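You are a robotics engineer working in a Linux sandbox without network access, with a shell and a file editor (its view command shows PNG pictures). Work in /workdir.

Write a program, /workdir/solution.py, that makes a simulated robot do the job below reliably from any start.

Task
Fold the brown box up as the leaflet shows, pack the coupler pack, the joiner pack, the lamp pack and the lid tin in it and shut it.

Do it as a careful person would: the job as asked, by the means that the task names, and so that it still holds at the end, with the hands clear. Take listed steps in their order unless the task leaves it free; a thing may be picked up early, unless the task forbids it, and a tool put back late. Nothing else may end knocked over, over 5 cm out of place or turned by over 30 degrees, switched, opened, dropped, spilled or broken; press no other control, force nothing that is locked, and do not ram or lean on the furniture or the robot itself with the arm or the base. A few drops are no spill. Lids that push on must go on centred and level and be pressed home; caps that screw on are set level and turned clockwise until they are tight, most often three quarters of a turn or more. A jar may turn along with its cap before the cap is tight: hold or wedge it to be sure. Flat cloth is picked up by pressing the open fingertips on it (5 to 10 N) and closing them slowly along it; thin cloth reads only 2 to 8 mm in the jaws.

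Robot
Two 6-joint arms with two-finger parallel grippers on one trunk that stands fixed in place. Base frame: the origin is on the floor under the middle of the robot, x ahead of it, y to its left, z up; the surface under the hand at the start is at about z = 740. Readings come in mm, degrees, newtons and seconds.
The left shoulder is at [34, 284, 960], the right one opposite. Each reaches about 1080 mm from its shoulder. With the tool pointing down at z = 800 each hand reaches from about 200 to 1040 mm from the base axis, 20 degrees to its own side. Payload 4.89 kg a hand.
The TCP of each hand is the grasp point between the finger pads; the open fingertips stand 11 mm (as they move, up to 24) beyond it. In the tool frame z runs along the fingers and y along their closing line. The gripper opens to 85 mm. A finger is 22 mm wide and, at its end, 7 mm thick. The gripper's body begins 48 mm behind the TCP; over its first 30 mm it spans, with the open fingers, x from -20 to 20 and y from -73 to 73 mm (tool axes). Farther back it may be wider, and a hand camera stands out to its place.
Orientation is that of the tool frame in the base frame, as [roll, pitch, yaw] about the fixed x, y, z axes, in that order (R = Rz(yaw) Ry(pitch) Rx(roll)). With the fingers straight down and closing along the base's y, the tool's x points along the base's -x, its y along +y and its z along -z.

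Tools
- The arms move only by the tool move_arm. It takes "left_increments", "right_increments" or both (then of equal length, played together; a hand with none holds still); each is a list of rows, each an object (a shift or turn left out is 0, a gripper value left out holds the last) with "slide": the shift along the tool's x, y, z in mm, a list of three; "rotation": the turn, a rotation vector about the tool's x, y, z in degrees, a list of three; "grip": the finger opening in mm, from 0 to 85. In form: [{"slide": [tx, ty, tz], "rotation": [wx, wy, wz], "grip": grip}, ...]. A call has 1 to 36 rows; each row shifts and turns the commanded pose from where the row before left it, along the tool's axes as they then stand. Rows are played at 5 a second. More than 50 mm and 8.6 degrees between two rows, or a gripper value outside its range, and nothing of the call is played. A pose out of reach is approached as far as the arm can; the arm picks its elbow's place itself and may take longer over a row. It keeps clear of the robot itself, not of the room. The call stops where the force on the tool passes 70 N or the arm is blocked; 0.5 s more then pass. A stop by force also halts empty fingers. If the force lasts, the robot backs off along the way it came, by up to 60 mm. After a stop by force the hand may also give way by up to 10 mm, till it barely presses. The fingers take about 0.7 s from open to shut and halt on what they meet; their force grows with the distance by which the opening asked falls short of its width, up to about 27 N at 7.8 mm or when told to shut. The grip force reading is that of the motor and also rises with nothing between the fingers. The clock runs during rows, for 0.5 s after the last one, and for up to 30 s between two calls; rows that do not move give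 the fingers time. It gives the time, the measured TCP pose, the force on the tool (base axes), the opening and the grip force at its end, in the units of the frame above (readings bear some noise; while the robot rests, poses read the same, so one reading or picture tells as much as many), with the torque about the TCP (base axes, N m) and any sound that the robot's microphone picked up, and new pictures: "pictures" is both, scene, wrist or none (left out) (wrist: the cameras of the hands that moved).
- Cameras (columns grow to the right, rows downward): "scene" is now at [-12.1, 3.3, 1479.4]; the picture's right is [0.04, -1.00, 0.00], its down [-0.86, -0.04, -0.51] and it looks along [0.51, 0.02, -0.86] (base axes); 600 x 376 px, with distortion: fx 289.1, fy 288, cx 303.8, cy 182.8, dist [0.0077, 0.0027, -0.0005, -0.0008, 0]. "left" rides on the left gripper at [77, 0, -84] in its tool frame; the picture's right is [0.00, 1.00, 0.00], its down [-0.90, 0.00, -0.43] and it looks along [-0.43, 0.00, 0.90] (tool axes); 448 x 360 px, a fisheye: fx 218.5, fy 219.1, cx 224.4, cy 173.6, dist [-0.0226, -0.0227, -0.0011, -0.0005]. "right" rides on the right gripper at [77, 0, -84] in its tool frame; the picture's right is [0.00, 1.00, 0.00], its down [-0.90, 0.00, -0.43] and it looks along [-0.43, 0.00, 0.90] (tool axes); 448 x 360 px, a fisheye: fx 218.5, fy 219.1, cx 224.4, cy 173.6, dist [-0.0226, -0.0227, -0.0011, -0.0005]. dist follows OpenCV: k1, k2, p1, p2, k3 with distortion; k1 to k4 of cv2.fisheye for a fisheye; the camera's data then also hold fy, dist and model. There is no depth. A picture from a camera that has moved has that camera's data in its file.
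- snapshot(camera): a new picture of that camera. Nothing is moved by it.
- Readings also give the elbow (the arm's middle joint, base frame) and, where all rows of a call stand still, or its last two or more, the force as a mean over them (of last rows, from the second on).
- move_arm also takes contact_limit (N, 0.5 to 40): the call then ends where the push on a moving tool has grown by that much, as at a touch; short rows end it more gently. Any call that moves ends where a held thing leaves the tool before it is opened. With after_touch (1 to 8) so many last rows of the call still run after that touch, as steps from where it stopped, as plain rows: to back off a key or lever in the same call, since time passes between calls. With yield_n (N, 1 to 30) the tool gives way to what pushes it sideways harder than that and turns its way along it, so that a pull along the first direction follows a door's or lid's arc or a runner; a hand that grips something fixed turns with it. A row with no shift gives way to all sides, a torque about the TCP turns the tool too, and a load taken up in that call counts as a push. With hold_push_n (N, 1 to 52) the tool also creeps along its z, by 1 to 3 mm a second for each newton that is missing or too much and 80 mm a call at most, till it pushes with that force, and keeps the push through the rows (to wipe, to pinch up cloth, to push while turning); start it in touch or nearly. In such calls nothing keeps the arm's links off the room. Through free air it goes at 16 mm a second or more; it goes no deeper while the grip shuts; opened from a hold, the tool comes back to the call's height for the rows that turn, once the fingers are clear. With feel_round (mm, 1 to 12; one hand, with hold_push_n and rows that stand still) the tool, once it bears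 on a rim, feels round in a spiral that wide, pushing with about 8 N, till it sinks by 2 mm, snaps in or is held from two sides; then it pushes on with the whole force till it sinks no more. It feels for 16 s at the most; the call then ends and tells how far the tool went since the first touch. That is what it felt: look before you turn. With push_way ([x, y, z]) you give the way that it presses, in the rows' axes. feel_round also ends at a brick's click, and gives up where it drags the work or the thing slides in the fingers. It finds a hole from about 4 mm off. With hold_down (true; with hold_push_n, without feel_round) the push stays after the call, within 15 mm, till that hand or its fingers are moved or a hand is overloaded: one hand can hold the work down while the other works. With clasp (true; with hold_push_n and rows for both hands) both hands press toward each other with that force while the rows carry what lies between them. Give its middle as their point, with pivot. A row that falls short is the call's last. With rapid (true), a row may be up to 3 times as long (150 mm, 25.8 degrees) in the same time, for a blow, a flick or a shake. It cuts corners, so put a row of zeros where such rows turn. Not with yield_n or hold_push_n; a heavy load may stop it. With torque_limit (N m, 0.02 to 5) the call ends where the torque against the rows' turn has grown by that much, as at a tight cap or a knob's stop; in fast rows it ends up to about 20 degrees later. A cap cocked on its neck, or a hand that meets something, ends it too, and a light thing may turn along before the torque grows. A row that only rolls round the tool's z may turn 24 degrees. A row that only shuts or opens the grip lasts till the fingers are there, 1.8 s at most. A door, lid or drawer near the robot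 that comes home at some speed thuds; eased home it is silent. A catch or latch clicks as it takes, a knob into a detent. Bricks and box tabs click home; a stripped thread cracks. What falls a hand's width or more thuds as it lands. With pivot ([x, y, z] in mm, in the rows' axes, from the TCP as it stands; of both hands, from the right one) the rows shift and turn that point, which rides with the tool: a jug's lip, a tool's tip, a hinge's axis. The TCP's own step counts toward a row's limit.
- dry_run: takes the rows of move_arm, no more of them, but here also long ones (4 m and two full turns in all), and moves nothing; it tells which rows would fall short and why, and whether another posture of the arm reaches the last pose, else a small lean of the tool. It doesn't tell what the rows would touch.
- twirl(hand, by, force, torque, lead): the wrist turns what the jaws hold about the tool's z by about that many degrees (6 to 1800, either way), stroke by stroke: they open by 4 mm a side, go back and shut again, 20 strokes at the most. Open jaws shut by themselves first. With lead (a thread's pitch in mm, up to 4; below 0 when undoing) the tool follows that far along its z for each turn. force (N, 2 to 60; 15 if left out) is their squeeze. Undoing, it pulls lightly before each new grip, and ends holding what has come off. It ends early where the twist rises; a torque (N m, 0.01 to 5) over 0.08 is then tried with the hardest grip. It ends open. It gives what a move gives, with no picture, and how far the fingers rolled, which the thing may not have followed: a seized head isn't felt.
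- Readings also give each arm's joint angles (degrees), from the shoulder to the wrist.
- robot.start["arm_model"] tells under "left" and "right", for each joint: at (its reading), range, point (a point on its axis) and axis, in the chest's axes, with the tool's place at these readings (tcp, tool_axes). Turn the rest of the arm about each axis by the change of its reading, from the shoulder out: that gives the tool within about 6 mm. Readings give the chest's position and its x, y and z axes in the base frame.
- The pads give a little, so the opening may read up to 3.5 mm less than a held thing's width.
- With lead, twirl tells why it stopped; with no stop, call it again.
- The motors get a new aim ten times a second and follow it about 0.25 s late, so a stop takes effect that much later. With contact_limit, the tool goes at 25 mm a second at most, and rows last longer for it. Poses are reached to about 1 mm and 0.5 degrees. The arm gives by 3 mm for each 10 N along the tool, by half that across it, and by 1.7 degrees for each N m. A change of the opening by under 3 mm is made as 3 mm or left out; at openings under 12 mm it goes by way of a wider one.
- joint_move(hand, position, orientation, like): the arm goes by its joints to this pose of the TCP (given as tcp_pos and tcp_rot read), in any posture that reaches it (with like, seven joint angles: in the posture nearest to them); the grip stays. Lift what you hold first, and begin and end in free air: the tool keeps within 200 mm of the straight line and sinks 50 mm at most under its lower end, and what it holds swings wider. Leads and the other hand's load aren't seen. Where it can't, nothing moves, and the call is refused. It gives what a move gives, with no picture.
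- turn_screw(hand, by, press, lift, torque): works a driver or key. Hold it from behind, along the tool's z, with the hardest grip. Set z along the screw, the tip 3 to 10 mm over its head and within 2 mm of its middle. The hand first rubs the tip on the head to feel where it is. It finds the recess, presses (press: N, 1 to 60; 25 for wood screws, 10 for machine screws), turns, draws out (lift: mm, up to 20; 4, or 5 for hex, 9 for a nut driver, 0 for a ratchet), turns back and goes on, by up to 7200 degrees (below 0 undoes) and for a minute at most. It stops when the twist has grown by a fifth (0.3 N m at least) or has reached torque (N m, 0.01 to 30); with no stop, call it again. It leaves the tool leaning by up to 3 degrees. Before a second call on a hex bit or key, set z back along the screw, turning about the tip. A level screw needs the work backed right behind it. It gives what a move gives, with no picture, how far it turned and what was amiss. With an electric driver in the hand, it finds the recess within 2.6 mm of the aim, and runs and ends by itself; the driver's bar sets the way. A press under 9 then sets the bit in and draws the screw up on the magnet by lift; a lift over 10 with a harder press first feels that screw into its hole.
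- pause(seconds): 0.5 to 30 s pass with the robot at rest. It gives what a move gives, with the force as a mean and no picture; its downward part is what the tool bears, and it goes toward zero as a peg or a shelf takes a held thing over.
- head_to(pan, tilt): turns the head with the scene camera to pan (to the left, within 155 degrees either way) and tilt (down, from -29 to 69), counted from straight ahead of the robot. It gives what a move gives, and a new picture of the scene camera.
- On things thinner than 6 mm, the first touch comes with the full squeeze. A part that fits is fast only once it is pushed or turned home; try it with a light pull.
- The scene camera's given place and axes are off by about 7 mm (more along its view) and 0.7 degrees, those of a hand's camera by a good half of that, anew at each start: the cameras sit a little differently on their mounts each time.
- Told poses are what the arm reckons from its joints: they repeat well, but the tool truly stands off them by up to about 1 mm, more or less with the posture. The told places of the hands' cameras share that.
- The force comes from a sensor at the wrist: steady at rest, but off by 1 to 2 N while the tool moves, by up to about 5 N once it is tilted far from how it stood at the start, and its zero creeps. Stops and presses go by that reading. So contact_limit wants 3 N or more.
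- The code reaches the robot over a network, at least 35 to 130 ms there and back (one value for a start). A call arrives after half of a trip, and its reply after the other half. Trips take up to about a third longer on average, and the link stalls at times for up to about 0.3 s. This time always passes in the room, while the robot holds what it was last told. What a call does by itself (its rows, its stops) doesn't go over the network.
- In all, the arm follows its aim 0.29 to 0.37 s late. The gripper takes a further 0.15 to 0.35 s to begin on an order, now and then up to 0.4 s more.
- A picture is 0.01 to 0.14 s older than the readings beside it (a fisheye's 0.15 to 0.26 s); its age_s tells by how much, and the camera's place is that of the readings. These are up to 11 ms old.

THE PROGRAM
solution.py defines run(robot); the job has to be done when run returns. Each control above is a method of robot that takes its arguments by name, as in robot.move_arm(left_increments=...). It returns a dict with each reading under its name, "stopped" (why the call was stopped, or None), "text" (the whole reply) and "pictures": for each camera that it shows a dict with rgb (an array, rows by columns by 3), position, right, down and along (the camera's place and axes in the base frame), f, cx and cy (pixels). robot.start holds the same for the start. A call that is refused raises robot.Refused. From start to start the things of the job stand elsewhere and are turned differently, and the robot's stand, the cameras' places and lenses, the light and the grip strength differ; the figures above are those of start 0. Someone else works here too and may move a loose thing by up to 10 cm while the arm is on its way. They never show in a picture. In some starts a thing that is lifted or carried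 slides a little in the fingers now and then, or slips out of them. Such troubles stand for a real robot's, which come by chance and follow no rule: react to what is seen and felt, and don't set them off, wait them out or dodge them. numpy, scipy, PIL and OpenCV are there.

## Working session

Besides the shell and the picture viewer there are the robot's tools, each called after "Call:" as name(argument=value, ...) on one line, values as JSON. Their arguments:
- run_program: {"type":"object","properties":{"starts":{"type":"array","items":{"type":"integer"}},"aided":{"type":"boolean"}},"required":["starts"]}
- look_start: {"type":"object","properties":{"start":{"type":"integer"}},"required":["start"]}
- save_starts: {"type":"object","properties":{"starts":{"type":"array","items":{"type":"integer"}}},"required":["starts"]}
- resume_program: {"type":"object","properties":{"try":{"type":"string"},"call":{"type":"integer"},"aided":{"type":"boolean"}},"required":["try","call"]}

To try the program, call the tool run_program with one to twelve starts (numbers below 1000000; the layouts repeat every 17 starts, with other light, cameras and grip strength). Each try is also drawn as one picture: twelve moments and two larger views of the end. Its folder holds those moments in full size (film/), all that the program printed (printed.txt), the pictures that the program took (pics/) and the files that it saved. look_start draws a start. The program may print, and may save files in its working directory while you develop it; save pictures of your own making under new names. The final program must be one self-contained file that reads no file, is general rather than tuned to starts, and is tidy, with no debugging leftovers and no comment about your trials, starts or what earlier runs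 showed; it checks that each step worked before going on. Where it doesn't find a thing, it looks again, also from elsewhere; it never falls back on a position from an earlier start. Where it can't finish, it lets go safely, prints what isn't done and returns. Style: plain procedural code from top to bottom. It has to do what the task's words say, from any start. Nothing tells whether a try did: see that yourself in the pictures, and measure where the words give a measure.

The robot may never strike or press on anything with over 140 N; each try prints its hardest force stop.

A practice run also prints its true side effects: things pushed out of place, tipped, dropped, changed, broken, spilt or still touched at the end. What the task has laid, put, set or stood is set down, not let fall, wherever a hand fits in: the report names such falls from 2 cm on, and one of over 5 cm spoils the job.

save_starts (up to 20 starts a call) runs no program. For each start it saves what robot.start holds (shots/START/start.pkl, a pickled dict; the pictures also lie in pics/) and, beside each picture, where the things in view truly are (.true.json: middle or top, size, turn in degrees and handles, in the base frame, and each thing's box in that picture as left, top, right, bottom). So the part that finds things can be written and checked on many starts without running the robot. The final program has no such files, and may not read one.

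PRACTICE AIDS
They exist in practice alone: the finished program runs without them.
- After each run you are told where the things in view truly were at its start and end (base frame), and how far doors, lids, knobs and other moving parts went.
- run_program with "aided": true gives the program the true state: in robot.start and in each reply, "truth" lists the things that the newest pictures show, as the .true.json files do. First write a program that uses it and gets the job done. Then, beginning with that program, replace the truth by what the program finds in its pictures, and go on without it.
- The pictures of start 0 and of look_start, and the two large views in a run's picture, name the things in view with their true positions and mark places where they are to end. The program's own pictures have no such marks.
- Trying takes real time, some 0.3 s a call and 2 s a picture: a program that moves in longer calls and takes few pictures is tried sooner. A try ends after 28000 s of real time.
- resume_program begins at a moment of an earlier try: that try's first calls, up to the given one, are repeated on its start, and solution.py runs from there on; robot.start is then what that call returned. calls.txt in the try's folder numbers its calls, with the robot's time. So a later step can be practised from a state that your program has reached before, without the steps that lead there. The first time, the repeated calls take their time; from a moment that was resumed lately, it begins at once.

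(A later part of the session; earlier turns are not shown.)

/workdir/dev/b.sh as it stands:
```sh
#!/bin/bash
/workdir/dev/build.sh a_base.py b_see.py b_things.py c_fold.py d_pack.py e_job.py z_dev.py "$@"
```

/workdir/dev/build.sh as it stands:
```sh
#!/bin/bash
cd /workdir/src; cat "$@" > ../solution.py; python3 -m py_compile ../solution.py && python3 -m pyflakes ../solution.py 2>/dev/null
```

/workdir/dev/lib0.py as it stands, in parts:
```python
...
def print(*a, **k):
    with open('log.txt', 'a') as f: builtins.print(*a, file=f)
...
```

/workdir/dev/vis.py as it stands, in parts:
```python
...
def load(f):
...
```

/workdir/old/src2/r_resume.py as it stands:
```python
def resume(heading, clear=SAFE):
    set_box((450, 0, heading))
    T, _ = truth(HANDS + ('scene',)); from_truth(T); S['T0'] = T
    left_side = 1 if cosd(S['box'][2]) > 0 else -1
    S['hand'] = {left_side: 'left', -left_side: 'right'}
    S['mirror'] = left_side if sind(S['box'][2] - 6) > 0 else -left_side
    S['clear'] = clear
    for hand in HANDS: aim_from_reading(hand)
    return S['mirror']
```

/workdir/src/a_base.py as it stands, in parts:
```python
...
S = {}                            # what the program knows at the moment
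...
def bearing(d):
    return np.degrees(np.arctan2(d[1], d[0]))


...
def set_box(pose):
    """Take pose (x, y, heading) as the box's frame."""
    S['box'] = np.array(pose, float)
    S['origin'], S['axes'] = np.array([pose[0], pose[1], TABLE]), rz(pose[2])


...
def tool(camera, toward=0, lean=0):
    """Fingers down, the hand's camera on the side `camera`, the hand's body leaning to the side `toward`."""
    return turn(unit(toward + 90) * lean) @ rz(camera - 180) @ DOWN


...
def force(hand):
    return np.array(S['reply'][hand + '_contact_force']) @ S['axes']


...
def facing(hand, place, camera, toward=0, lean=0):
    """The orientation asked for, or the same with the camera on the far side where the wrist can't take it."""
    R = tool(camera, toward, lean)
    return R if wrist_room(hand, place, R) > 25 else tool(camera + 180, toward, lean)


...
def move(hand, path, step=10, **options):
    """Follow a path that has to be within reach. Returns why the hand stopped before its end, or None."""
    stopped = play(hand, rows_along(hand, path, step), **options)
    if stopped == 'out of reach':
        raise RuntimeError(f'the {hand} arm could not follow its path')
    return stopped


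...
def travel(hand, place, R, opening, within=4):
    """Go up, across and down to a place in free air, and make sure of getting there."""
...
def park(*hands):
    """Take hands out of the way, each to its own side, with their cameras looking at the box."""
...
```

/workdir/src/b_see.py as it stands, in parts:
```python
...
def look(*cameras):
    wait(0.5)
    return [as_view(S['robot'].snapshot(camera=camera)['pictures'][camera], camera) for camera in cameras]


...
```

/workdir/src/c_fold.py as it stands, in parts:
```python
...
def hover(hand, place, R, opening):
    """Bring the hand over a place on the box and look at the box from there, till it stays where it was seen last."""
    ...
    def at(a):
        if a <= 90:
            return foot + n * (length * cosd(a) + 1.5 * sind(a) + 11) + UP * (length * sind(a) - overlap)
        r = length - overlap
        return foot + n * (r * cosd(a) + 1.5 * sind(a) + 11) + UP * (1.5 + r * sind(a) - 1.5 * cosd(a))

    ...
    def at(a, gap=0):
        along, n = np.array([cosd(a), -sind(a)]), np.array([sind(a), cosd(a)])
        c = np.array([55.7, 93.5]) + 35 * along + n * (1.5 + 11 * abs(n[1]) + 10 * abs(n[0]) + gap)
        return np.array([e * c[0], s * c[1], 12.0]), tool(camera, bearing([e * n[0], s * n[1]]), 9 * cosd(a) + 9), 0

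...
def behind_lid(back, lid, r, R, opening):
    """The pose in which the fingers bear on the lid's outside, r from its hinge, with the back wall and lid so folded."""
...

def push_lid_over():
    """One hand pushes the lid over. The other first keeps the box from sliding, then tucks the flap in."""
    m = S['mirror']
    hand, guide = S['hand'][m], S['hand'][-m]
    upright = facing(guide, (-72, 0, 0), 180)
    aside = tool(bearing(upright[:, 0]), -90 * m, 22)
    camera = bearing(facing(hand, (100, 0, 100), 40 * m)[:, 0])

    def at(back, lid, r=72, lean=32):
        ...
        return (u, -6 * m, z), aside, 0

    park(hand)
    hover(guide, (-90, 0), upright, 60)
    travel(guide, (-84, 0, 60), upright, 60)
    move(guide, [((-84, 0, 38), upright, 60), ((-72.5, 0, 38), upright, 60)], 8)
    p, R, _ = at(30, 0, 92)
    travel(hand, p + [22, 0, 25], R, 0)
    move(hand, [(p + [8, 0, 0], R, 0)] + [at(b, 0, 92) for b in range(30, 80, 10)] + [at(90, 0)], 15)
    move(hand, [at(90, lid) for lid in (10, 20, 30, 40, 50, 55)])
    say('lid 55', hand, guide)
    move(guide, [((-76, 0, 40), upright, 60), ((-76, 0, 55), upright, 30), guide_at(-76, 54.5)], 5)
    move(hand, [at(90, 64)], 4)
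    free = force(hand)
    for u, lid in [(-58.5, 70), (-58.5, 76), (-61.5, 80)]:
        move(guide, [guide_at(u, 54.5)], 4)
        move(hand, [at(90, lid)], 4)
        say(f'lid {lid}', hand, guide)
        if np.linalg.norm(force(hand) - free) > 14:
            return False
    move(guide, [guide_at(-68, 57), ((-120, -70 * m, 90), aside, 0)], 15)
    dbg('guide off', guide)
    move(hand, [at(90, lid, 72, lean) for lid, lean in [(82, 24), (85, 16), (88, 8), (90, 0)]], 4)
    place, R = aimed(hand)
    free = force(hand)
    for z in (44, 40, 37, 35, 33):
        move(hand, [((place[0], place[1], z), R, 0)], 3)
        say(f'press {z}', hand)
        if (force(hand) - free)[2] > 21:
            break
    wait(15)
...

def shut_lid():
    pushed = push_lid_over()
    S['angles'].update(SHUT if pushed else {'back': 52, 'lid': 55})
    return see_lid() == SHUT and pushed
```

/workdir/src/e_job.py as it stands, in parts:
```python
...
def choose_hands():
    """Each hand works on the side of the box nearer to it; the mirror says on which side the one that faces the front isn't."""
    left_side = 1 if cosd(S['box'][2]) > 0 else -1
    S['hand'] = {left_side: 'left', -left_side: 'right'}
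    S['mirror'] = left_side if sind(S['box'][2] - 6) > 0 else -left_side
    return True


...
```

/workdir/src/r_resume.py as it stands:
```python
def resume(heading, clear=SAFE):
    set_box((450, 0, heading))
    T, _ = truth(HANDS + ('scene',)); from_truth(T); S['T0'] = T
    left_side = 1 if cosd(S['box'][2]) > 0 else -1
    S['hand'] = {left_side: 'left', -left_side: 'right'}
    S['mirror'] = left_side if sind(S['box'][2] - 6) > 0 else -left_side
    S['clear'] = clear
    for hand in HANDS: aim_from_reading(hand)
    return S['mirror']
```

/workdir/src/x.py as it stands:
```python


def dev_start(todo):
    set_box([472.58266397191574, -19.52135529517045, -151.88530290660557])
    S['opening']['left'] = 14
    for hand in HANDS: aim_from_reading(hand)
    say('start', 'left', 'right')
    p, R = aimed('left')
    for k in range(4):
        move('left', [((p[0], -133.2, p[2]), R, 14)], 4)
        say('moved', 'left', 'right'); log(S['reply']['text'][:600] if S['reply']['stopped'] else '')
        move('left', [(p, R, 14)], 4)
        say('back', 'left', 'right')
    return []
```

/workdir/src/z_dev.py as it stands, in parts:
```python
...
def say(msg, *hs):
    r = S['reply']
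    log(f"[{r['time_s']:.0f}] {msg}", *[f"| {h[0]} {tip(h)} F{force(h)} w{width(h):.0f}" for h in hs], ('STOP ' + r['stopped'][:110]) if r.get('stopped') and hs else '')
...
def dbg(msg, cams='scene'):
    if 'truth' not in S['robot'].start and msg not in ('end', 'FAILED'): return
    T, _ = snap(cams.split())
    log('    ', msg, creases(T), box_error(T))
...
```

```bash
cd /workdir && for f in runs/05[2569]*/log.txt runs/061*/log.txt; do echo -n "$(echo $f | cut -d/ -f2): "; grep -m4 '\] lid [5-8]' $f | sed 's/.*lid \([0-9]*\) | . \[[^]]*\] F\(\[[^]]*\]\).*| . \[[^]]*\] F\(\[[^]]*\]\).*/\1\2/' | tr -s ' ' | tr '\n' ' '; grep -A1 '=== shut' $f | grep -m1 -o 'BW.*' | cut -c1-75;  done; grep -A14 '=== shut' runs/061_start35/log.txt | cut -c1-150
```

```text
052_start17: 55[ 4. -0.4 -0.3] 70[3.3 1. 1.9] 76[ 3. -0.2 3.1] 80[ 4.4 -0.5 2.8] BW=43 FW=90 LBE=88 LS=89 lid=2 RBE=86 RS=89 WT=77
052_start18: 052_start21: 052_start24: 052_start29: 052_start33: 55[ 2.3 -1.8 2.5] 70[0.5 1.5 3.1] 76[1.6 1.3 4.6] 80[1.7 1. 3.8] BW=43 FW=89 IW=96 LBE=89 LLW=94 LS=89 RBE=88 RS=89 WT=83
055_start18: 055_start19: 55[ 1.6 -0.6 1.1] 70[ 1.2 -2.1 2.6] 76[ 2.8 -1.2 4.3] 80[1.3 0.5 3.4] BW=43 FW=89 IW=98 LBE=88 LLW=95 LS=89 lid=3 RBE=85 RS=89 WT=81
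055_start21: 55[3.9 0.5 2.1] 70[4. 0.9 2.1] 76[3.6 0.3 5.2] 80[4.3 1. 3.8] BW=42 FW=90 IW=101 LBE=88 LLW=93 LS=89 RBE=85 RLW=95 RS=89 WT=78
055_start24: 55[ 0.8 -1.1 1.1] 70[ 0.2 -0.2 2.3] 76[ 1.7 -0.8 4.9] 80[ 0.6 -0.9 4. ] BW=41 FW=90 LBE=89 LLW=95 LS=89 RBE=88 RS=89 WT=79
055_start29: 55[3.1 2. 1.2] 70[1.3 1.3 3. ] 76[4. 3.3 6.2] 80[3.4 3.3 5.9] BW=43 FW=89 IW=99 LBE=89 LLW=94 LS=89 RBE=88 RS=89 WT=80
055_start30: 55[0.9 2. 0.6] 70[1.4 1. 2. ] 76[1.5 1. 3.7] 80[1.1 1.3 2.6] 056_start18: 056_start20: 55[ 2. -0.1 1.8] 70[ 2.1 -0.9 3.6] 76[ 1.9 -2.6 4.7] 80[ 2.5 -2.1 4.8] BW=41 FW=90 IW=102 LBE=88 LS=89 RBE=88 RS=89 WT=76
056_start22: 55[ 2.5 1. -0.3] 70[1.5 1.2 1.9] 76[2. 0.1 2.3] 80[2.8 0.8 2. ] BW=40 FW=90 IW=102 LBE=88 LS=89 RBE=87 RS=89 WT=76
056_start23: 55[ 1.5 -1.3 -1.3] 70[ 3.3 -3. -0.6] 76[ 2.5 -2.6 1.4] 80[ 2.2 -2.1 1.9] BW=42 FW=90 IW=100 LBE=88 LLW=94 LS=89 lid=6 RBE=88 RS=89 WT=79
056_start25: 55[0.7 0.4 1.2] 70[ 1. -0.3 3.5] 76[1.3 1.3 6. ] 80[ 0.1 -1.6 4.5] BW=41 FW=90 IW=102 LBE=88 LS=89 lid=7 RBE=88 RLW=94 RS=88 WT=77
056_start26: 55[ 1.3 -1.2 0.7] 70[ 2.2 -0.5 1.8] 76[4.1 0.2 3.8] 80[1.5 1.2 3. ] BW=41 FW=90 IW=100 LBE=89 LLW=96 LS=89 RBE=88 RLW=94 RS=89 WT=79
059_start18: 059_start27: 55[1.4 0.4 0.7] 70[ 2.6 -0.6 3.3] 76[2.4 1.6 6.4] 80[2.6 2.3 5. ] BW=40 FW=89 IW=100 LBE=88 LLW=94 LS=89 lid=8 RBE=87 RS=89 WT=79
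059_start28: 55[ 3.3 -0.4 1.7] 70[ 2.4 -0.3 1.9] 76[ 2.7 -1.1 5.2] 80[ 2.5 -2.1 4.2] BW=41 FW=90 LBE=88 LLW=94 LS=89 lid=6 RBE=89 RLW=95 RS=89 WT=77
059_start31: 55[2. 1.1 3.1] 70[1.2 1.1 4.7] 76[2.2 0.8 7.9] 80[ 2.3 -1.8 6.8] BW=43 FW=90 IW=100 LBE=89 LLW=95 LS=89 RBE=88 RS=89 WT=79
059_start32: 55[ 0.2 -0.8 1.5] 70[-1. -1. 3.9] 76[-0.2 -1.8 5.9] 80[ 1.3 -1. 4.6] BW=41 FW=89 IW=99 LBE=88 LS=89 RBE=88 RLW=95 RS=89 WT=80
061_start18: 55[11.6 0.4 8.1] 70[ 1.9 -0.5 0.9] 55[ 3.4 -1.5 4.2] 70[ 2.4 -1.9 3.5] BW=42 FW=90 IW=104 LBE=89 LLW=95 LS=88 flap=79 RBE=88 RS=88 WT=75
061_start35: 55[1.4 0.1 1.5] 70[1.7 0.1 3. ] 76[2.6 0.3 4.7] 80[2.4 0.4 3.6] BW=39 FW=89 IW=99 LBE=88 LLW=96 LS=89 RBE=88 RS=89 WT=80
061_start36: 55[ 1.8 -1.9 0.2] 70[ 2.4 -0.2 2.1] 76[2.7 0.5 5.9] 80[1.7 1.1 5.8] BW=42 FW=90 IW=100 LBE=88 LLW=94 LS=89 RBE=88 RLW=95 RS=89 WT=79
061_start41: 55[ 4. -0.7 1.8] 70[ 2.6 -0.7 3.1] 76[ 3.5 -0.7 5.3] 80[3.9 0.3 4.2] BW=41 FW=90 IW=103 LBE=89 LS=88 RBE=88 RS=88 WT=76
[838] === shut the lid 
    find d53 0.75 moved [-0.5 -0.3 -0.5] err [-0.3  0.2 -0.1]  BW=39 FW=89 IW=99 LBE=88 LLW=96 LS=89 RBE=88 RS=89 WT=80
    lean right [5.5 5.6] gap 389
    lean right [41.1 42. ] gap 389
[856] lid 55 | r [ 3.8  5.7 92.5] F[1.4 0.1 1.5] w0 | l [-72.5   0.3  38.5] F[-1.3  0.1 -0.2] w60 
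[864] lid 70 | r [-5.5  5.8 77.7] F[1.7 0.1 3. ] w0 | l [-57.8  -6.   53.8] F[-0.9  0.6 -1.3] w0 
[866] lid 76 | r [-7.9  5.7 71.7] F[2.6 0.3 4.7] w0 | l [-58.7  -5.7  53.7] F[-1.7  0.4 -2.5] w0 
[868] lid 80 | r [-9.8  5.6 66.4] F[2.4 0.4 3.6] w0 | l [-61.7  -5.4  53.7] F[-1.7  0.6 -1.2] w0 
     guide off BW=90 FW=89 IW=99 LBE=90 LLW=96 LS=89 lid=79 flap=97 RLW=95 WT=80 [ 1.9  0.1 -0.1]
[874] press 44 | r [-12.    5.7  46.1] F[0.2 0.7 5.1] w0 
[875] press 40 | r [-12.2   5.3  44.7] F[ 1.8  0.3 13.3] w0 
[876] press 37 | r [-12.2   5.4  44.5] F[ 2.8  0.2 18.7] w0 
[877] press 35 | r [-12.3   5.4  44.4] F[ 4.   0.4 23.4] w0 
[878] press 33 | r [-12.3   5.4  44.3] F[ 5.   0.5 28.5] w0 
     pressed BW=91 FW=89 IW=99 LBE=90 LLW=96 LS=90 lid=93 flap=87 RBE=90 RLW=95 WT=80 [ 2.8 -0.4 -0.1]
```

```bash
cd /workdir && cat > dev/rs.py <<'EOF'
"""rs.py RUN TIME STEP [extra.py]: build a solution that resumes RUN at the last call up to TIME, from step number STEP."""
import sys, glob, pickle, subprocess, numpy as np
run, t, step = sys.argv[1], float(sys.argv[2]), int(sys.argv[3])
calls = [l.split() for l in open(f'/workdir/runs/{run}/calls.txt') if l[0].isdigit()]
call = [c for c in calls if float(c[1]) <= t][-1]
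ds = [pickle.load(open(f, 'rb')) for f in sorted(glob.glob(f'/workdir/runs/{run}/d*.pkl'))]
k = max(i for i, d in enumerate(ds) if d['t'] <= t); d = ds[min(k + 1, len(ds) - 1)]
L = lambda a: [round(float(x), 3) for x in a]
src = f'''

def dev_start(todo):
    set_box({L(ds[8]['box'])}); choose_hands(); set_box({L(d['box'])})
    S['angles'] = {ds[k]['angles']}
    S['mount'] = {{k: np.array(v) for k, v in { {k: L(v) for k, v in d['mount'].items()} }.items()}}
    S['things'] = {{k: np.array(v) for k, v in { {k: L(v) for k, v in d['things'].items()} }.items()}}
    S['clear'] = {165 if step > 10 else 115}
    S['packed'] = set({'THINGS' if step > 11 else ''})
    S['survey'] = look('scene')
    return todo[{step}:{sys.argv[4] if len(sys.argv) > 4 else ''}]
'''
open('/workdir/src/r_resume.py', 'w').write(src)
subprocess.run(['/workdir/dev/b.sh', 'r_resume.py'] + sys.argv[5:])
print('call', call)
EOF
python3 - <<'EOF'
s=open('/workdir/src/c_fold.py').read()
f=s[s.index("def push_lid_over():"):s.index("def shut_lid():")]
f=f.replace("""    move(hand, [(p + [8, 0, 0], R, 0)] + [at(b, 0, 92) for b in range(30, 80, 10)] + [at(90, 0)], 15)
    move(hand, [at(90, lid) for lid in (10, 20, 30, 40, 50, 55)])
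""","""    move(hand, [(p + [8, 0, 0], R, 0)] + [at(b, 0, 92) for b in range(30, 80, 10)] + [at(90, 0)], 15)
    for lid in (0, 10, 20, 30, 40, 45, 50, 55):
        move(hand, [at(90, lid)]); say(f'lid {lid}', hand, guide); dbg('', 'scene left right')
    move(hand, [at(90, lid) for lid in (40, 20, 0)]); return True
""")
open('/workdir/src/x.py','w').write('\n\n'+f)
EOF
python3 dev/rs.py 061_start18 819.4 12 "" x.py
```

```text
call ['478', '818.7', 's', 'snapshot']
```

Call:
resume_program(try="061_start18", call=478, aided=true)

```text
start 18: the program ran to its end; ended at 947 s after 171 calls; force stops 0; side effects: none; picture: runs/062_start18/film.png
truly, at the start (base frame, mm): brown box middle [463.0, -20.0, 741.0], turned 118.0 degrees; coupler pack middle [286.0, 218.0, 749.0], turned 138.0 degrees; brown box inside top [462.0, -20.0, 743.0], turned 118.0 degrees; joiner pack middle [288.0, 105.0, 749.0], turned -80.0 degrees; lamp pack middle [556.0, -216.0, 749.0], turned -88.0 degrees; lid tin middle [251.0, -219.0, 749.0], turned -34.0 degrees; brown box left side middle [518.0, -120.0, 741.0], turned to 0.0 degrees (shut 90.0, open 0.0); brown box left back ear middle [446.0, -158.0, 741.0], turned to 0.0 degrees (shut 90.0, open 0.0); brown box left front ear middle [592.0, -80.0, 741.0], turned to -0.0 degrees (shut 90.0, open 0.0); brown box right front ear middle [483.0, 121.0, 741.0], turned to -0.0 degrees (shut 90.0, open 0.0); brown box left lid wing middle [371.0, -187.0, 741.0], turned to 0.0 degrees (shut 90.0, open 0.0); brown box inner wall middle [580.0, 44.0, 741.0], turned to 0.0 degrees (shut 90.0, open 0.0); brown box wall top middle [558.0, 32.0, 741.0], turned to -0.0 degrees (shut 90.0, open 0.0); brown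 box right side middle [409.0, 81.0, 741.0], turned to 0.0 degrees (shut 90.0, open 0.0); brown box front wall middle [535.0, 19.0, 741.0], turned to -0.0 degrees (shut 90.0, open 0.0); folded red t-shirt middle [340.0, -437.0, 771.0], turned 1.0 degrees
truly, at the end (base frame, mm): brown box middle [478.0, -19.0, 741.0], turned 118.0 degrees; coupler pack middle [473.0, -61.0, 752.0], turned -62.0 degrees; brown box inside top [477.0, -20.0, 743.0], turned 118.0 degrees; joiner pack middle [518.0, -38.0, 752.0], turned 118.0 degrees; lamp pack middle [478.0, 24.0, 752.0], turned -60.0 degrees; lid tin middle [437.0, 4.0, 752.0], turned -6.0 degrees; brown box left lid wing middle [443.0, -135.0, 835.0], turned to 94.7 degrees (shut 90.0, open 0.0); brown box lid flap middle [392.0, -65.0, 889.0], turned to 77.1 degrees (shut 90.0, open 0.0); folded red t-shirt middle [340.0, -437.0, 771.0], turned 1.0 degrees; folded red t-shirt middle [347.0, -428.0, 750.0], turned -1.0 degrees; brown box left back ear middle [460.0, -105.0, 765.0], turned to 89.0 degrees (shut 90.0, open 0.0); brown box right side middle [435.0, 62.0, 764.0], turned to 88.4 degrees (shut 90.0, open 0.0); brown box lid middle [389.0, -67.0, 828.0], turned to 26.5 degrees (shut 90.0, open 0.0); brown box left side middle [522.0, -101.0, 764.0], turned to 88.4 degrees (shut 90.0, open 0.0); brown box right lid wing middle [362.0, 16.0, 835.0], turned to 95.2 degrees (shut 90.0, open 0.0); brown box wall top middle [528.0, 7.0, 787.0], turned to 74.2 degrees (shut 90.0, open 0.0)
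truly, parts that move: brown box left side turns from 90 (shut) to 0 (open) degrees: 0 at the start, 0 to 135.9 on the way, 88.4 at the end; brown box left back ear turns from 90 (shut) to 0 (open) degrees: 0 at the start, -3 to 156.5 on the way, 89 at the end; brown box left front ear turns from 90 (shut) to 0 (open) degrees: -0 at the start, -3 to 154.1 on the way, 89.6 at the end; brown box right front ear turns from 90 (shut) to 0 (open) degrees: -0 at the start, -1.9 to 152.5 on the way, 89.6 at the end; brown box left lid wing turns from 90 (shut) to 0 (open) degrees: 0 at the start, 0 to 165.2 on the way, 94.7 at the end; brown box inner wall turns from 90 (shut) to 0 (open) degrees: 0 at the start, 0 to 145.3 on the way, 104.6 at the end; brown box wall top turns from 90 (shut) to 0 (open) degrees: -0 at the start, -0 to 79.3 on the way, 74.2 at the end; brown box right side turns from 90 (shut) to 0 (open) degrees: 0 at the start, 0 to 135.2 on the way, 88.4 at the end
Not done: shut the lid
```

```bash
cd /workdir && head -24 runs/062_start18/log.txt | cut -c1-170
```

```text
[820] === shut the lid 
    find d2 0.76 moved [ 0.2 -0.1 -0.3] err [-0.   0.2  0.2]  BW=42 FW=90 IW=104 LBE=89 LFE=90 LLW=95 LS=88 flap=79 RBE=88 RFE=90 RS=88 WT=75
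    lean right [5.8 5.9] gap 390
    lean right [41.6 42. ] gap 390
[834] lid 0 | r [ 72.4   6.1 118.2] F[ 0.8  0.7 -1.9] w0 | l [-72.7  -0.2  37.2] F[-0.9 -0.1 -0.9] w60 
      BW=84 FW=90 IW=104 LLW=95 LS=88 lid=8 flap=79 RLW=95 RS=88 WT=75 [-0.   0.2  0.2]
[836] lid 10 | r [ 58.5   5.3 118.8] F[ 0.6  1.1 -0.5] w0 | l [-72.7  -0.2  37.3] F[-0.8  0.2 -0.3] w60 
      BW=90 FW=90 IW=104 LLW=95 LS=88 lid=8 flap=79 RLW=95 RS=88 WT=75 [-0.   0.2  0.2]
[837] lid 20 | r [ 44.4   6.  117.9] F[ 1.6  0.6 -0.4] w0 | l [-72.9  -0.2  37.2] F[-1.7  0.2 -0.6] w60 
      BW=91 FW=90 IW=104 LLW=95 LS=88 lid=16 flap=79 RLW=95 RS=88 WT=75 [-0.   0.2  0.2]
[839] lid 30 | r [ 33.4   5.8 113.3] F[11.9  0.2  0.4] w0 | l [-75.3  -0.4  37.4] F[-10.9   0.5  -1. ] w60 
      BW=91 FW=90 IW=104 LBE=90 LLW=95 LS=88 lid=23 flap=73 RLW=95 RS=88 WT=75 [3.6 0.6 0.2]
[840] lid 40 | r [ 17.6   5.9 104.8] F[ 0.6  0.8 -0.3] w0 | l [-73.2  -0.1  38.2] F[-2.  -0.6  0.2] w60 
      BW=91 FW=90 IW=104 LBE=91 LLW=95 lid=37 flap=64 RLW=95 RS=88 WT=74 [ 0.9 -0.2  0.2]
[842] lid 45 | r [ 12.8   5.9 101.6] F[ 1.6  1.4 -0.5] w0 | l [-73.2   0.3  38. ] F[-2.1 -0.7  0.9] w60 
      BW=91 FW=90 IW=104 LBE=91 LLW=95 LS=88 lid=42 flap=64 RLW=95 WT=74 [ 0.9 -0.2  0.2]
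[843] lid 50 | r [ 7.9  6.  97. ] F[4.1 0.3 1.6] w0 | l [-73.4   0.2  37.5] F[-3.7  1.2 -0.5] w60 
      BW=91 FW=90 IW=104 LBE=91 LLW=95 lid=46 flap=65 RLW=95 RS=88 WT=74 [ 0.9 -0.2  0.2]
[844] lid 55 | r [ 5.8  5.8 95.4] F[13.1 -0.8  8.3] w0 | l [-74.7  -0.4  36.3] F[-11.1   1.2  -4.6] w60 
      BW=91 FW=90 IW=104 LBE=91 LLW=95 LS=88 lid=47 flap=63 RLW=95 RS=88 WT=74 [2.2 0.2 0.2]
    rival 0.6 0.6 [-0.2 -0.2  0. ]
    find d4 0.60 moved [-0.2 -0.2  0. ] err [0.3 0.3 0.2]  LBE=89 LLW=95 LS=88 lid=22 flap=74 RLW=95 RS=88 WT=74
    folds back lid [ 21   8  14  13  13  14  17  16  24  40  33  34  27  53  38  17  17   8 -12]
    find d5 0.77 moved [ 0.5  0.2 -0.2] err [-0.2  0.4  0. ]  
```

```bash
cd /workdir && python3 - <<'EOF'
s=open('/workdir/src/c_fold.py').read()
old=s[s.index("def push_lid_over():"):s.index("    move(hand, [at(90, lid, 72, lean) for lid, lean in")]
new='''def push_lid_over():
    """One hand pushes the lid over. The other first keeps the box from sliding, then tucks the flap in."""
    m = S['mirror']
    hand, guide = S['hand'][m], S['hand'][-m]
    stay = facing(guide, (-72, 0, 0), 180, 180, 11)
    aside = tool(bearing(stay[:, 0]), -90 * m, 22)
    camera = bearing(facing(hand, (100, 0, 100), 40 * m)[:, 0])

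    def at(back, lid, r=72, lean=32):
        p, R, _ = behind_lid(back, lid, r, tool(camera, 35 * m, lean), 0)
        return p + [0, 6 * m, 0], R, 0

    def guide_at(u, z):
        return (u, -6 * m, z), aside, 0

    def jammed():
        return np.linalg.norm(force(hand) - free) > 16

    park(hand)
    hover(guide, (-90, 0), stay, 60)
    travel(guide, (-84, 0, 60), stay, 60)
    move(guide, [((-84, 0, 36), stay, 60), ((-72.3, 0, 36), stay, 60)], 8)
    p, R, _ = at(30, 0, 92)
    travel(hand, p + [22, 0, 25], R, 0)
    free = force(hand)
    arc = [(p + [8, 0, 0], R, 0)] + [at(b, 0, 92) for b in range(30, 80, 10)] + [at(90, lid) for lid in (0, 10, 20, 30, 40, 50, 55)]
    move(hand, arc[:7], 15)
    move(hand, arc[7:])
    say('lid 55', hand, guide)
    move(guide, [((-77, 0, 40), stay, 60), ((-78, 0, 55), stay, 30), guide_at(-76, 54.5)], 5)
    for u, lid in [(-76, 64), (-58.5, 70), (-58.5, 76), (-61.5, 80)]:
        if not jammed():
            move(guide, [guide_at(u, 54.5)], 4)
            move(hand, [at(90, lid)], 4)
            say(f'lid {lid}', hand, guide)
    tucked = not jammed()
    move(guide, [guide_at(-68, 57), ((-120, -70 * m, 90), aside, 0)], 15)
    dbg('guide off', guide)
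    if not tucked:
        move(hand, arc[::-1] + [(p + [22, 0, 25], R, 0)], 15)
        return False
'''
s=s.replace(old,new)
open('/workdir/src/c_fold.py','w').write(s)
EOF
python3 dev/rs.py 061_start18 819.4 12
```

```text
call ['478', '818.7', 's', 'snapshot']
```

Call:
resume_program(try="061_start18", call=478, aided=true)

```text
start 18: the program ran to its end; ended at 890 s after 45 calls; force stops 0; side effects: none; picture: runs/063_start18/film.png
truly, at the start (base frame, mm): brown box middle [463.0, -20.0, 741.0], turned 118.0 degrees; coupler pack middle [286.0, 218.0, 749.0], turned 138.0 degrees; brown box inside top [462.0, -20.0, 743.0], turned 118.0 degrees; joiner pack middle [288.0, 105.0, 749.0], turned -80.0 degrees; lamp pack middle [556.0, -216.0, 749.0], turned -88.0 degrees; lid tin middle [251.0, -219.0, 749.0], turned -34.0 degrees; brown box left side middle [518.0, -120.0, 741.0], turned to 0.0 degrees (shut 90.0, open 0.0); brown box left back ear middle [446.0, -158.0, 741.0], turned to 0.0 degrees (shut 90.0, open 0.0); brown box left front ear middle [592.0, -80.0, 741.0], turned to -0.0 degrees (shut 90.0, open 0.0); brown box right front ear middle [483.0, 121.0, 741.0], turned to -0.0 degrees (shut 90.0, open 0.0); brown box left lid wing middle [371.0, -187.0, 741.0], turned to 0.0 degrees (shut 90.0, open 0.0); brown box inner wall middle [580.0, 44.0, 741.0], turned to 0.0 degrees (shut 90.0, open 0.0); brown box wall top middle [558.0, 32.0, 741.0], turned to -0.0 degrees (shut 90.0, open 0.0); brown box right side middle [409.0, 81.0, 741.0], turned to 0.0 degrees (shut 90.0, open 0.0); brown box front wall middle [535.0, 19.0, 741.0], turned to -0.0 degrees (shut 90.0, open 0.0); folded red t-shirt middle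 [340.0, -437.0, 771.0], turned 1.0 degrees
truly, at the end (base frame, mm): folded red t-shirt middle [340.0, -437.0, 771.0], turned 1.0 degrees; folded red t-shirt middle [347.0, -428.0, 750.0], turned -1.0 degrees; brown box right side middle [436.0, 62.0, 764.0], turned to 89.6 degrees (shut 90.0, open 0.0); brown box right lid wing middle [435.0, 54.0, 770.0], turned to 95.2 degrees (shut 90.0, open 0.0); brown box left side middle [525.0, -99.0, 764.0], turned to 89.6 degrees (shut 90.0, open 0.0); brown box wall top middle [529.0, 9.0, 787.0], turned to 75.2 degrees (shut 90.0, open 0.0); brown box back wall middle [428.0, -47.0, 764.0], turned to 87.2 degrees (shut 90.0, open 0.0); brown box front wall middle [532.0, 10.0, 764.0], turned to 89.6 degrees (shut 90.0, open 0.0); brown box inner wall middle [526.0, 7.0, 766.0], turned to 103.6 degrees (shut 90.0, open 0.0); brown box lid flap middle [522.0, 5.0, 767.0], turned to 86.3 degrees (shut 90.0, open 0.0); brown box lid middle [474.0, -22.0, 786.0], turned to 93.3 degrees (shut 90.0, open 0.0); box leaflet middle [784.0, 63.0, 873.0], turned -92.0 degrees; red t-shirt middle [734.0, -550.0, 743.0], its own corners (two of the hem, then the upper outer ends) [[474.0, -368.0, 742.0], [474.0, -732.0, 745.0], [861.0, -824.0, 745.0], [861.0, -276.0, 743.0]], the middle of its top edge [958.0, -550.0, 742.0], 100% lying open
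truly, parts that move: brown box left side turns from 90 (shut) to 0 (open) degrees: 0 at the start, 0 to 89.6 on the way, 89.6 at the end; brown box left back ear turns from 90 (shut) to 0 (open) degrees: 0 at the start, 0 to 90.1 on the way, 89.4 at the end; brown box left front ear turns from 90 (shut) to 0 (open) degrees: -0 at the start, -0 to -0 on the way, -0 at the end; brown box right front ear turns from 90 (shut) to 0 (open) degrees: -0 at the start, -0 to -0 on the way, -0 at the end; brown box left lid wing turns from 90 (shut) to 0 (open) degrees: 0 at the start, 0 to 94.7 on the way, 94.7 at the end; brown box inner wall turns from 90 (shut) to 0 (open) degrees: 0 at the start, 0 to 103.6 on the way, 103.6 at the end; brown box wall top turns from 90 (shut) to 0 (open) degrees: -0 at the start, -0 to 75.3 on the way, 75.2 at the end; brown box right side turns from 90 (shut) to 0 (open) degrees: 0 at the start, 0 to 89.6 on the way, 89.6 at the end
The box is folded, packed and shut.
```

```bash
cd /workdir && head -24 runs/063_start18/log.txt | cut -c1-170
```

```text
[820] === shut the lid 
    find d2 0.76 moved [ 0.3 -0.  -0.1] err [-0.2  0.2  0.4]  BW=42 FW=90 IW=104 LBE=89 LLW=95 LS=88 RBE=88 RS=88 WT=75
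    lean right [5.8 5.8] gap 429
    lean right [41.8 41.7] gap 429
[836] lid 55 | r [ 3.2  6.3 91.8] F[1.3 1.1 0.4] w0 | l [-72.7   0.4  35.7] F[-1.1  0.1  0.2] w60 
[841] lid 64 | r [-2.5  6.2 83.5] F[0.5 0.4 0.5] w0 | l [-76.1  -6.2  54.4] F[-0.4 -0.1 -0.2] w0 
[844] lid 70 | r [-6.4  6.2 77.4] F[0.8 0.8 1.2] w0 | l [-58.5  -6.6  54.2] F[-1.6  0.3 -1.2] w0 
[846] lid 76 | r [-8.4  6.3 72.1] F[3.5 1.7 4.5] w0 | l [-59.2  -6.7  53.7] F[-4.2 -0.4 -0.6] w0 
[848] lid 80 | r [-10.3   6.1  66.8] F[2.7 1.8 3.2] w0 | l [-62.1  -5.9  54.3] F[-2.9 -0.  -0.6] w0 
     guide off BW=90 FW=90 IW=104 LBE=90 LLW=95 LS=88 lid=79 flap=97 RLW=95 WT=75 [ 2.1  0.2 -0.6]
[854] press 44 | r [-13.3   6.2  45.4] F[-0.3  1.4  2.5] w0 
[855] press 40 | r [-13.4   6.2  43.6] F[1.2 1.3 9.3] w0 
[856] press 37 | r [-13.4   6.2  43.4] F[ 2.8  1.7 16.7] w0 
[857] press 35 | r [-13.5   6.3  43.3] F[ 3.8  1.5 21.6] w0 
[858] press 33 | r [-13.5   6.3  43.2] F[ 5.   1.4 24.6] w0 
     pressed BW=91 FW=90 IW=104 LBE=90 LLW=95 LS=90 lid=93 flap=87 RLW=95 WT=75 [ 3.4  0.6 -0.6]
    find d3 0.95 moved [3.3 2.2 0.7] err [-0.6  0.2  0.1]  BW=87 LBE=89 LLW=95 LS=90 RBE=89 RLW=95 RS=90 WT=75
    folds back lid [92 12 17 20 24 15 26 23 28 34 33 47 51 26 21 45 45 51 50]
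    find d4 0.95 moved [-0.1  0.1 -0.3] err [-0.5  0.1 -0.2]  
    folds back lid [92 12 17 20 24 17 27 25 28 34 34 52 51 22 21 45 45 51 50]
     end BW=87 FW=90 IW=104 LBE=89 LLW=95 LS=90 lid=93 flap=86 RBE=89 RLW=95 RS=90 WT=75 [-0.5  0.1 -0.2]
```

```bash
cd /workdir && dev/b.sh && rm -rf old/src3 && cp -r src old/src3
```

```text
(no output)
```

Call:
run_program(starts=[34,37,38,39,40,42,43,44,45,46,47,48], aided=true)

```text
start 34: the program ran to its end; ended at 880 s after 519 calls; force stops 0; side effects: none; picture: runs/064_start34/film.png
truly, at the start (base frame, mm): brown box middle [433.0, -70.0, 741.0], turned -86.0 degrees; coupler pack middle [382.0, 185.0, 749.0], turned -80.0 degrees; brown box inside top [435.0, -70.0, 743.0], turned -86.0 degrees; joiner pack middle [504.0, 131.0, 749.0], turned 135.0 degrees; lamp pack middle [571.0, -254.0, 749.0], turned -46.0 degrees; lid tin middle [400.0, -284.0, 749.0], turned 128.0 degrees; brown box left lid wing middle [587.0, 44.0, 741.0], turned to 0.0 degrees (shut 90.0, open 0.0); brown box left back ear middle [506.0, 49.0, 741.0], turned to 0.0 degrees (shut 90.0, open 0.0); box leaflet middle [837.0, -37.0, 873.0], turned -77.0 degrees; brown box lid flap middle [663.0, -54.0, 741.0], turned to 0.0 degrees (shut 90.0, open 0.0); brown box lid middle [591.0, -59.0, 741.0], turned to -0.0 degrees (shut 90.0, open 0.0); brown box left side middle [426.0, 44.0, 741.0], turned to 0.0 degrees (shut 90.0, open 0.0); brown box right lid wing middle [601.0, -162.0, 741.0], turned to 0.0 degrees (shut 90.0, open 0.0); brown box back wall middle [515.0, -64.0, 741.0], turned to -0.0 degrees (shut 90.0, open 0.0); brown box right back ear middle [522.0, -178.0, 741.0], turned to 0.0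 degrees (shut 90.0, open 0.0); folded red t-shirt middle [390.0, -487.0, 771.0], turned 1.0 degrees
truly, at the end (base frame, mm): folded red t-shirt middle [390.0, -487.0, 771.0], turned 1.0 degrees; folded red t-shirt middle [397.0, -477.0, 750.0], turned -1.0 degrees; brown box right side middle [443.0, -165.0, 764.0], turned to 89.7 degrees (shut 90.0, open 0.0); brown box left side middle [436.0, 18.0, 764.0], turned to 89.7 degrees (shut 90.0, open 0.0); brown box left lid wing middle [441.0, 12.0, 770.0], turned to 95.3 degrees (shut 90.0, open 0.0); brown box wall top middle [384.0, -75.0, 787.0], turned to 77.0 degrees (shut 90.0, open 0.0); brown box lid middle [447.0, -73.0, 786.0], turned to 92.9 degrees (shut 90.0, open 0.0); brown box lid flap middle [392.0, -75.0, 768.0], turned to 86.7 degrees (shut 90.0, open 0.0); brown box inner wall middle [387.0, -75.0, 766.0], turned to 101.9 degrees (shut 90.0, open 0.0); brown box front wall middle [380.0, -76.0, 764.0], turned to 89.5 degrees (shut 90.0, open 0.0); brown box back wall middle [500.0, -71.0, 764.0], turned to 87.2 degrees (shut 90.0, open 0.0)
truly, parts that move: brown box left lid wing turns from 90 (shut) to 0 (open) degrees: 0 at the start, 0 to 166.7 on the way, 95.3 at the end; brown box left back ear turns from 90 (shut) to 0 (open) degrees: 0 at the start, -3.2 to 156.8 on the way, 89.5 at the end; brown box lid flap turns from 90 (shut) to 0 (open) degrees: 0 at the start, 0 to 138.3 on the way, 86.7 at the end; brown box lid turns from 90 (shut) to 0 (open) degrees: -0 at the start, -0.1 to 94.7 on the way, 92.9 at the end; brown box left side turns from 90 (shut) to 0 (open) degrees: 0 at the start, 0 to 136 on the way, 89.7 at the end; brown box right lid wing turns from 90 (shut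) to 0 (open) degrees: 0 at the start, 0 to 167.2 on the way, 95.5 at the end; brown box back wall turns from 90 (shut) to 0 (open) degrees: -0 at the start, -0.2 to 90.6 on the way, 87.2 at the end; brown box right back ear turns from 90 (shut) to 0 (open) degrees: 0 at the start, -5.2 to 153 on the way, 89.4 at the end
The box is folded, packed and shut.

start 37: the program ran to its end; ended at 903 s after 510 calls; force stops 0; side effects: none; picture: runs/064_start37/film.png
truly, at the start (base frame, mm): brown box middle [464.0, -110.0, 741.0], turned -92.0 degrees; coupler pack middle [397.0, 133.0, 749.0], turned 31.0 degrees; brown box inside top [465.0, -110.0, 743.0], turned -92.0 degrees; joiner pack middle [591.0, 88.0, 749.0], turned -120.0 degrees; lamp pack middle [437.0, -316.0, 749.0], turned 30.0 degrees; lid tin middle [353.0, -331.0, 749.0], turned -14.0 degrees; brown box left back ear middle [548.0, 1.0, 741.0], turned to 0.0 degrees (shut 90.0, open 0.0); brown box left lid wing middle [627.0, -11.0, 741.0], turned to 0.0 degrees (shut 90.0, open 0.0); brown box left side middle [467.0, 4.0, 741.0], turned to 0.0 degrees (shut 90.0, open 0.0); folded red t-shirt middle [440.0, -537.0, 771.0], turned 1.0 degrees; folded red t-shirt middle [447.0, -527.0, 750.0], turned -1.0 degrees; brown box right side middle [461.0, -224.0, 741.0], turned to 0.0 degrees (shut 90.0, open 0.0); brown box back wall middle [545.0, -113.0, 741.0], turned to -0.0 degrees (shut 90.0, open 0.0); brown box lid middle [622.0, -115.0, 741.0], turned to -0.0 degrees (shut 90.0, open 0.0); brown box left front ear middle [383.0, 6.0, 741.0], turned to -0.0 degrees (shut 90.0, open 0.0); brown box right back ear middle [542.0, -226.0, 741.0], turned to 0.0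 degrees (shut 90.0, open 0.0)
truly, at the end (base frame, mm): brown box middle [471.0, -112.0, 741.0], turned -92.0 degrees; folded red t-shirt middle [440.0, -537.0, 771.0], turned 1.0 degrees; folded red t-shirt middle [447.0, -527.0, 750.0], turned -1.0 degrees; brown box right side middle [469.0, -204.0, 764.0], turned to 89.7 degrees (shut 90.0, open 0.0); brown box left side middle [474.0, -21.0, 764.0], turned to 89.7 degrees (shut 90.0, open 0.0); brown box right lid wing middle [473.0, -198.0, 771.0], turned to 95.7 degrees (shut 90.0, open 0.0); brown box left lid wing middle [478.0, -27.0, 771.0], turned to 93.9 degrees (shut 90.0, open 0.0); brown box wall top middle [415.0, -111.0, 787.0], turned to 77.5 degrees (shut 90.0, open 0.0); brown box lid middle [478.0, -113.0, 787.0], turned to 92.4 degrees (shut 90.0, open 0.0); brown box lid flap middle [423.0, -111.0, 769.0], turned to 87.1 degrees (shut 90.0, open 0.0); brown box inner wall middle [419.0, -111.0, 766.0], turned to 101.4 degrees (shut 90.0, open 0.0); brown box front wall middle [412.0, -111.0, 764.0], turned to 89.5 degrees (shut 90.0, open 0.0); brown box back wall middle [531.0, -114.0, 764.0], turned to 87.2 degrees (shut 90.0, open 0.0)
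truly, parts that move: brown box left back ear turns from 90 (shut) to 0 (open) degrees: 0 at the start, -3.3 to 153.8 on the way, 87.9 at the end; brown box left lid wing turns from 90 (shut) to 0 (open) degrees: 0 at the start, 0 to 164 on the way, 93.9 at the end; brown box left side turns from 90 (shut) to 0 (open) degrees: 0 at the start, 0 to 136 on the way, 89.7 at the end; brown box right side turns from 90 (shut) to 0 (open) degrees: 0 at the start, 0 to 136 on the way, 89.7 at the end; brown box back wall turns from 90 (shut) to 0 (open) degrees: -0 at the start, -0.2 to 90.6 on the way, 87.2 at the end; brown box lid turns from 90 (shut) to 0 (open) degrees: -0 at the start, -0.6 to 94.8 on the way, 92.4 at the end; brown box left front ear turns from 90 (shut) to 0 (open) degrees: -0 at the start, -3.3 to 154.7 on the way, 89.6 at the end; brown box right back ear turns from 90 (shut) to 0 (open) degrees: 0 at the start, -3.3 to 153.8 on the way, 89.4 at the end
The box is folded, packed and shut.

start 38: the program ran to its end; ended at 910 s after 527 calls; force stops 0; side effects: none; picture: runs/064_start38/film.png
truly, at the start (base frame, mm): brown box middle [634.0, -9.0, 741.0], turned -41.0 degrees; coupler pack middle [361.0, 76.0, 749.0], turned 122.0 degrees; brown box inside top [635.0, -8.0, 743.0], turned -41.0 degrees; joiner pack middle [458.0, 99.0, 749.0], turned -108.0 degrees; lamp pack middle [857.0, -75.0, 749.0], turned -135.0 degrees; lid tin middle [729.0, -230.0, 749.0], turned -30.0 degrees; brown box left lid wing middle [660.0, 181.0, 741.0], turned to 0.0 degrees (shut 90.0, open 0.0); brown box left back ear middle [600.0, 127.0, 741.0], turned to 0.0 degrees (shut 90.0, open 0.0); folded red t-shirt middle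 [903.0, -352.0, 771.0], turned 46.0 degrees; folded red t-shirt middle [901.0, -340.0, 750.0], turned 44.0 degrees; brown box right front ear middle [666.0, -147.0, 741.0], turned to -0.0 degrees (shut 90.0, open 0.0); brown box lid flap middle [784.0, 166.0, 741.0], turned to 0.0 degrees (shut 90.0, open 0.0); brown box lid middle [737.0, 111.0, 741.0], turned to -0.0 degrees (shut 90.0, open 0.0); brown box left side middle [547.0, 65.0, 741.0], turned to 0.0 degrees (shut 90.0, open 0.0); box leaflet middle [904.0, 309.0, 873.0], turned -61.0 degrees; brown box back wall middle [687.0, 53.0, 741.0], turned to -0.0 degrees (shut 90.0, open 0.0)
truly, at the end (base frame, mm): brown box left side middle [574.0, 41.0, 764.0], turned to 89.6 degrees (shut 90.0, open 0.0); brown box wall top middle [609.0, -60.0, 787.0], turned to 79.4 degrees (shut 90.0, open 0.0); brown box front wall middle [607.0, -62.0, 764.0], turned to 89.5 degrees (shut 90.0, open 0.0); brown box inner wall middle [611.0, -57.0, 766.0], turned to 99.6 degrees (shut 90.0, open 0.0); brown box lid flap middle [614.0, -54.0, 767.0], turned to 86.3 degrees (shut 90.0, open 0.0); brown box back wall middle [683.0, 30.0, 764.0], turned to 87.2 degrees (shut 90.0, open 0.0); brown box right side middle [715.0, -75.0, 764.0], turned to 89.6 degrees (shut 90.0, open 0.0); brown box lid middle [649.0, -11.0, 786.0], turned to 93.3 degrees (shut 90.0, open 0.0); box leaflet middle [904.0, 309.0, 873.0], turned -61.0 degrees; folded red t-shirt middle [903.0, -352.0, 771.0], turned 46.0 degrees; folded red t-shirt middle [901.0, -340.0, 750.0], turned 44.0 degrees
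truly, parts that move: brown box left lid wing turns from 90 (shut) to 0 (open) degrees: 0 at the start, 0 to 165.7 on the way, 94.6 at the end; brown box left back ear turns from 90 (shut) to 0 (open) degrees: 0 at the start, -1.8 to 157.1 on the way, 89.4 at the end; brown box right front ear turns from 90 (shut) to 0 (open) degrees: -0 at the start, -3 to 151 on the way, 89.6 at the end; brown box lid flap turns from 90 (shut) to 0 (open) degrees: 0 at the start, -0.1 to 136.2 on the way, 86.3 at the end; brown box lid turns from 90 (shut) to 0 (open) degrees: -0 at the start, -0.1 to 93.8 on the way, 93.3 at the end; brown box left side turns from 90 (shut) to 0 (open) degrees: 0 at the start, 0 to 135.2 on the way, 89.6 at the end; brown box back wall turns from 90 (shut) to 0 (open) degrees: -0 at the start, -0.2 to 90.6 on the way, 87.2 at the end; brown box inner wall turns from 90 (shut) to 0 (open) degrees: -0 at the start, -0 to 146 on the way, 99.6 at the end
The box is folded, packed and shut.

start 39: the program ran to its end; ended at 944 s after 545 calls; force stops 0; side effects: none; picture: runs/064_start39/film.png
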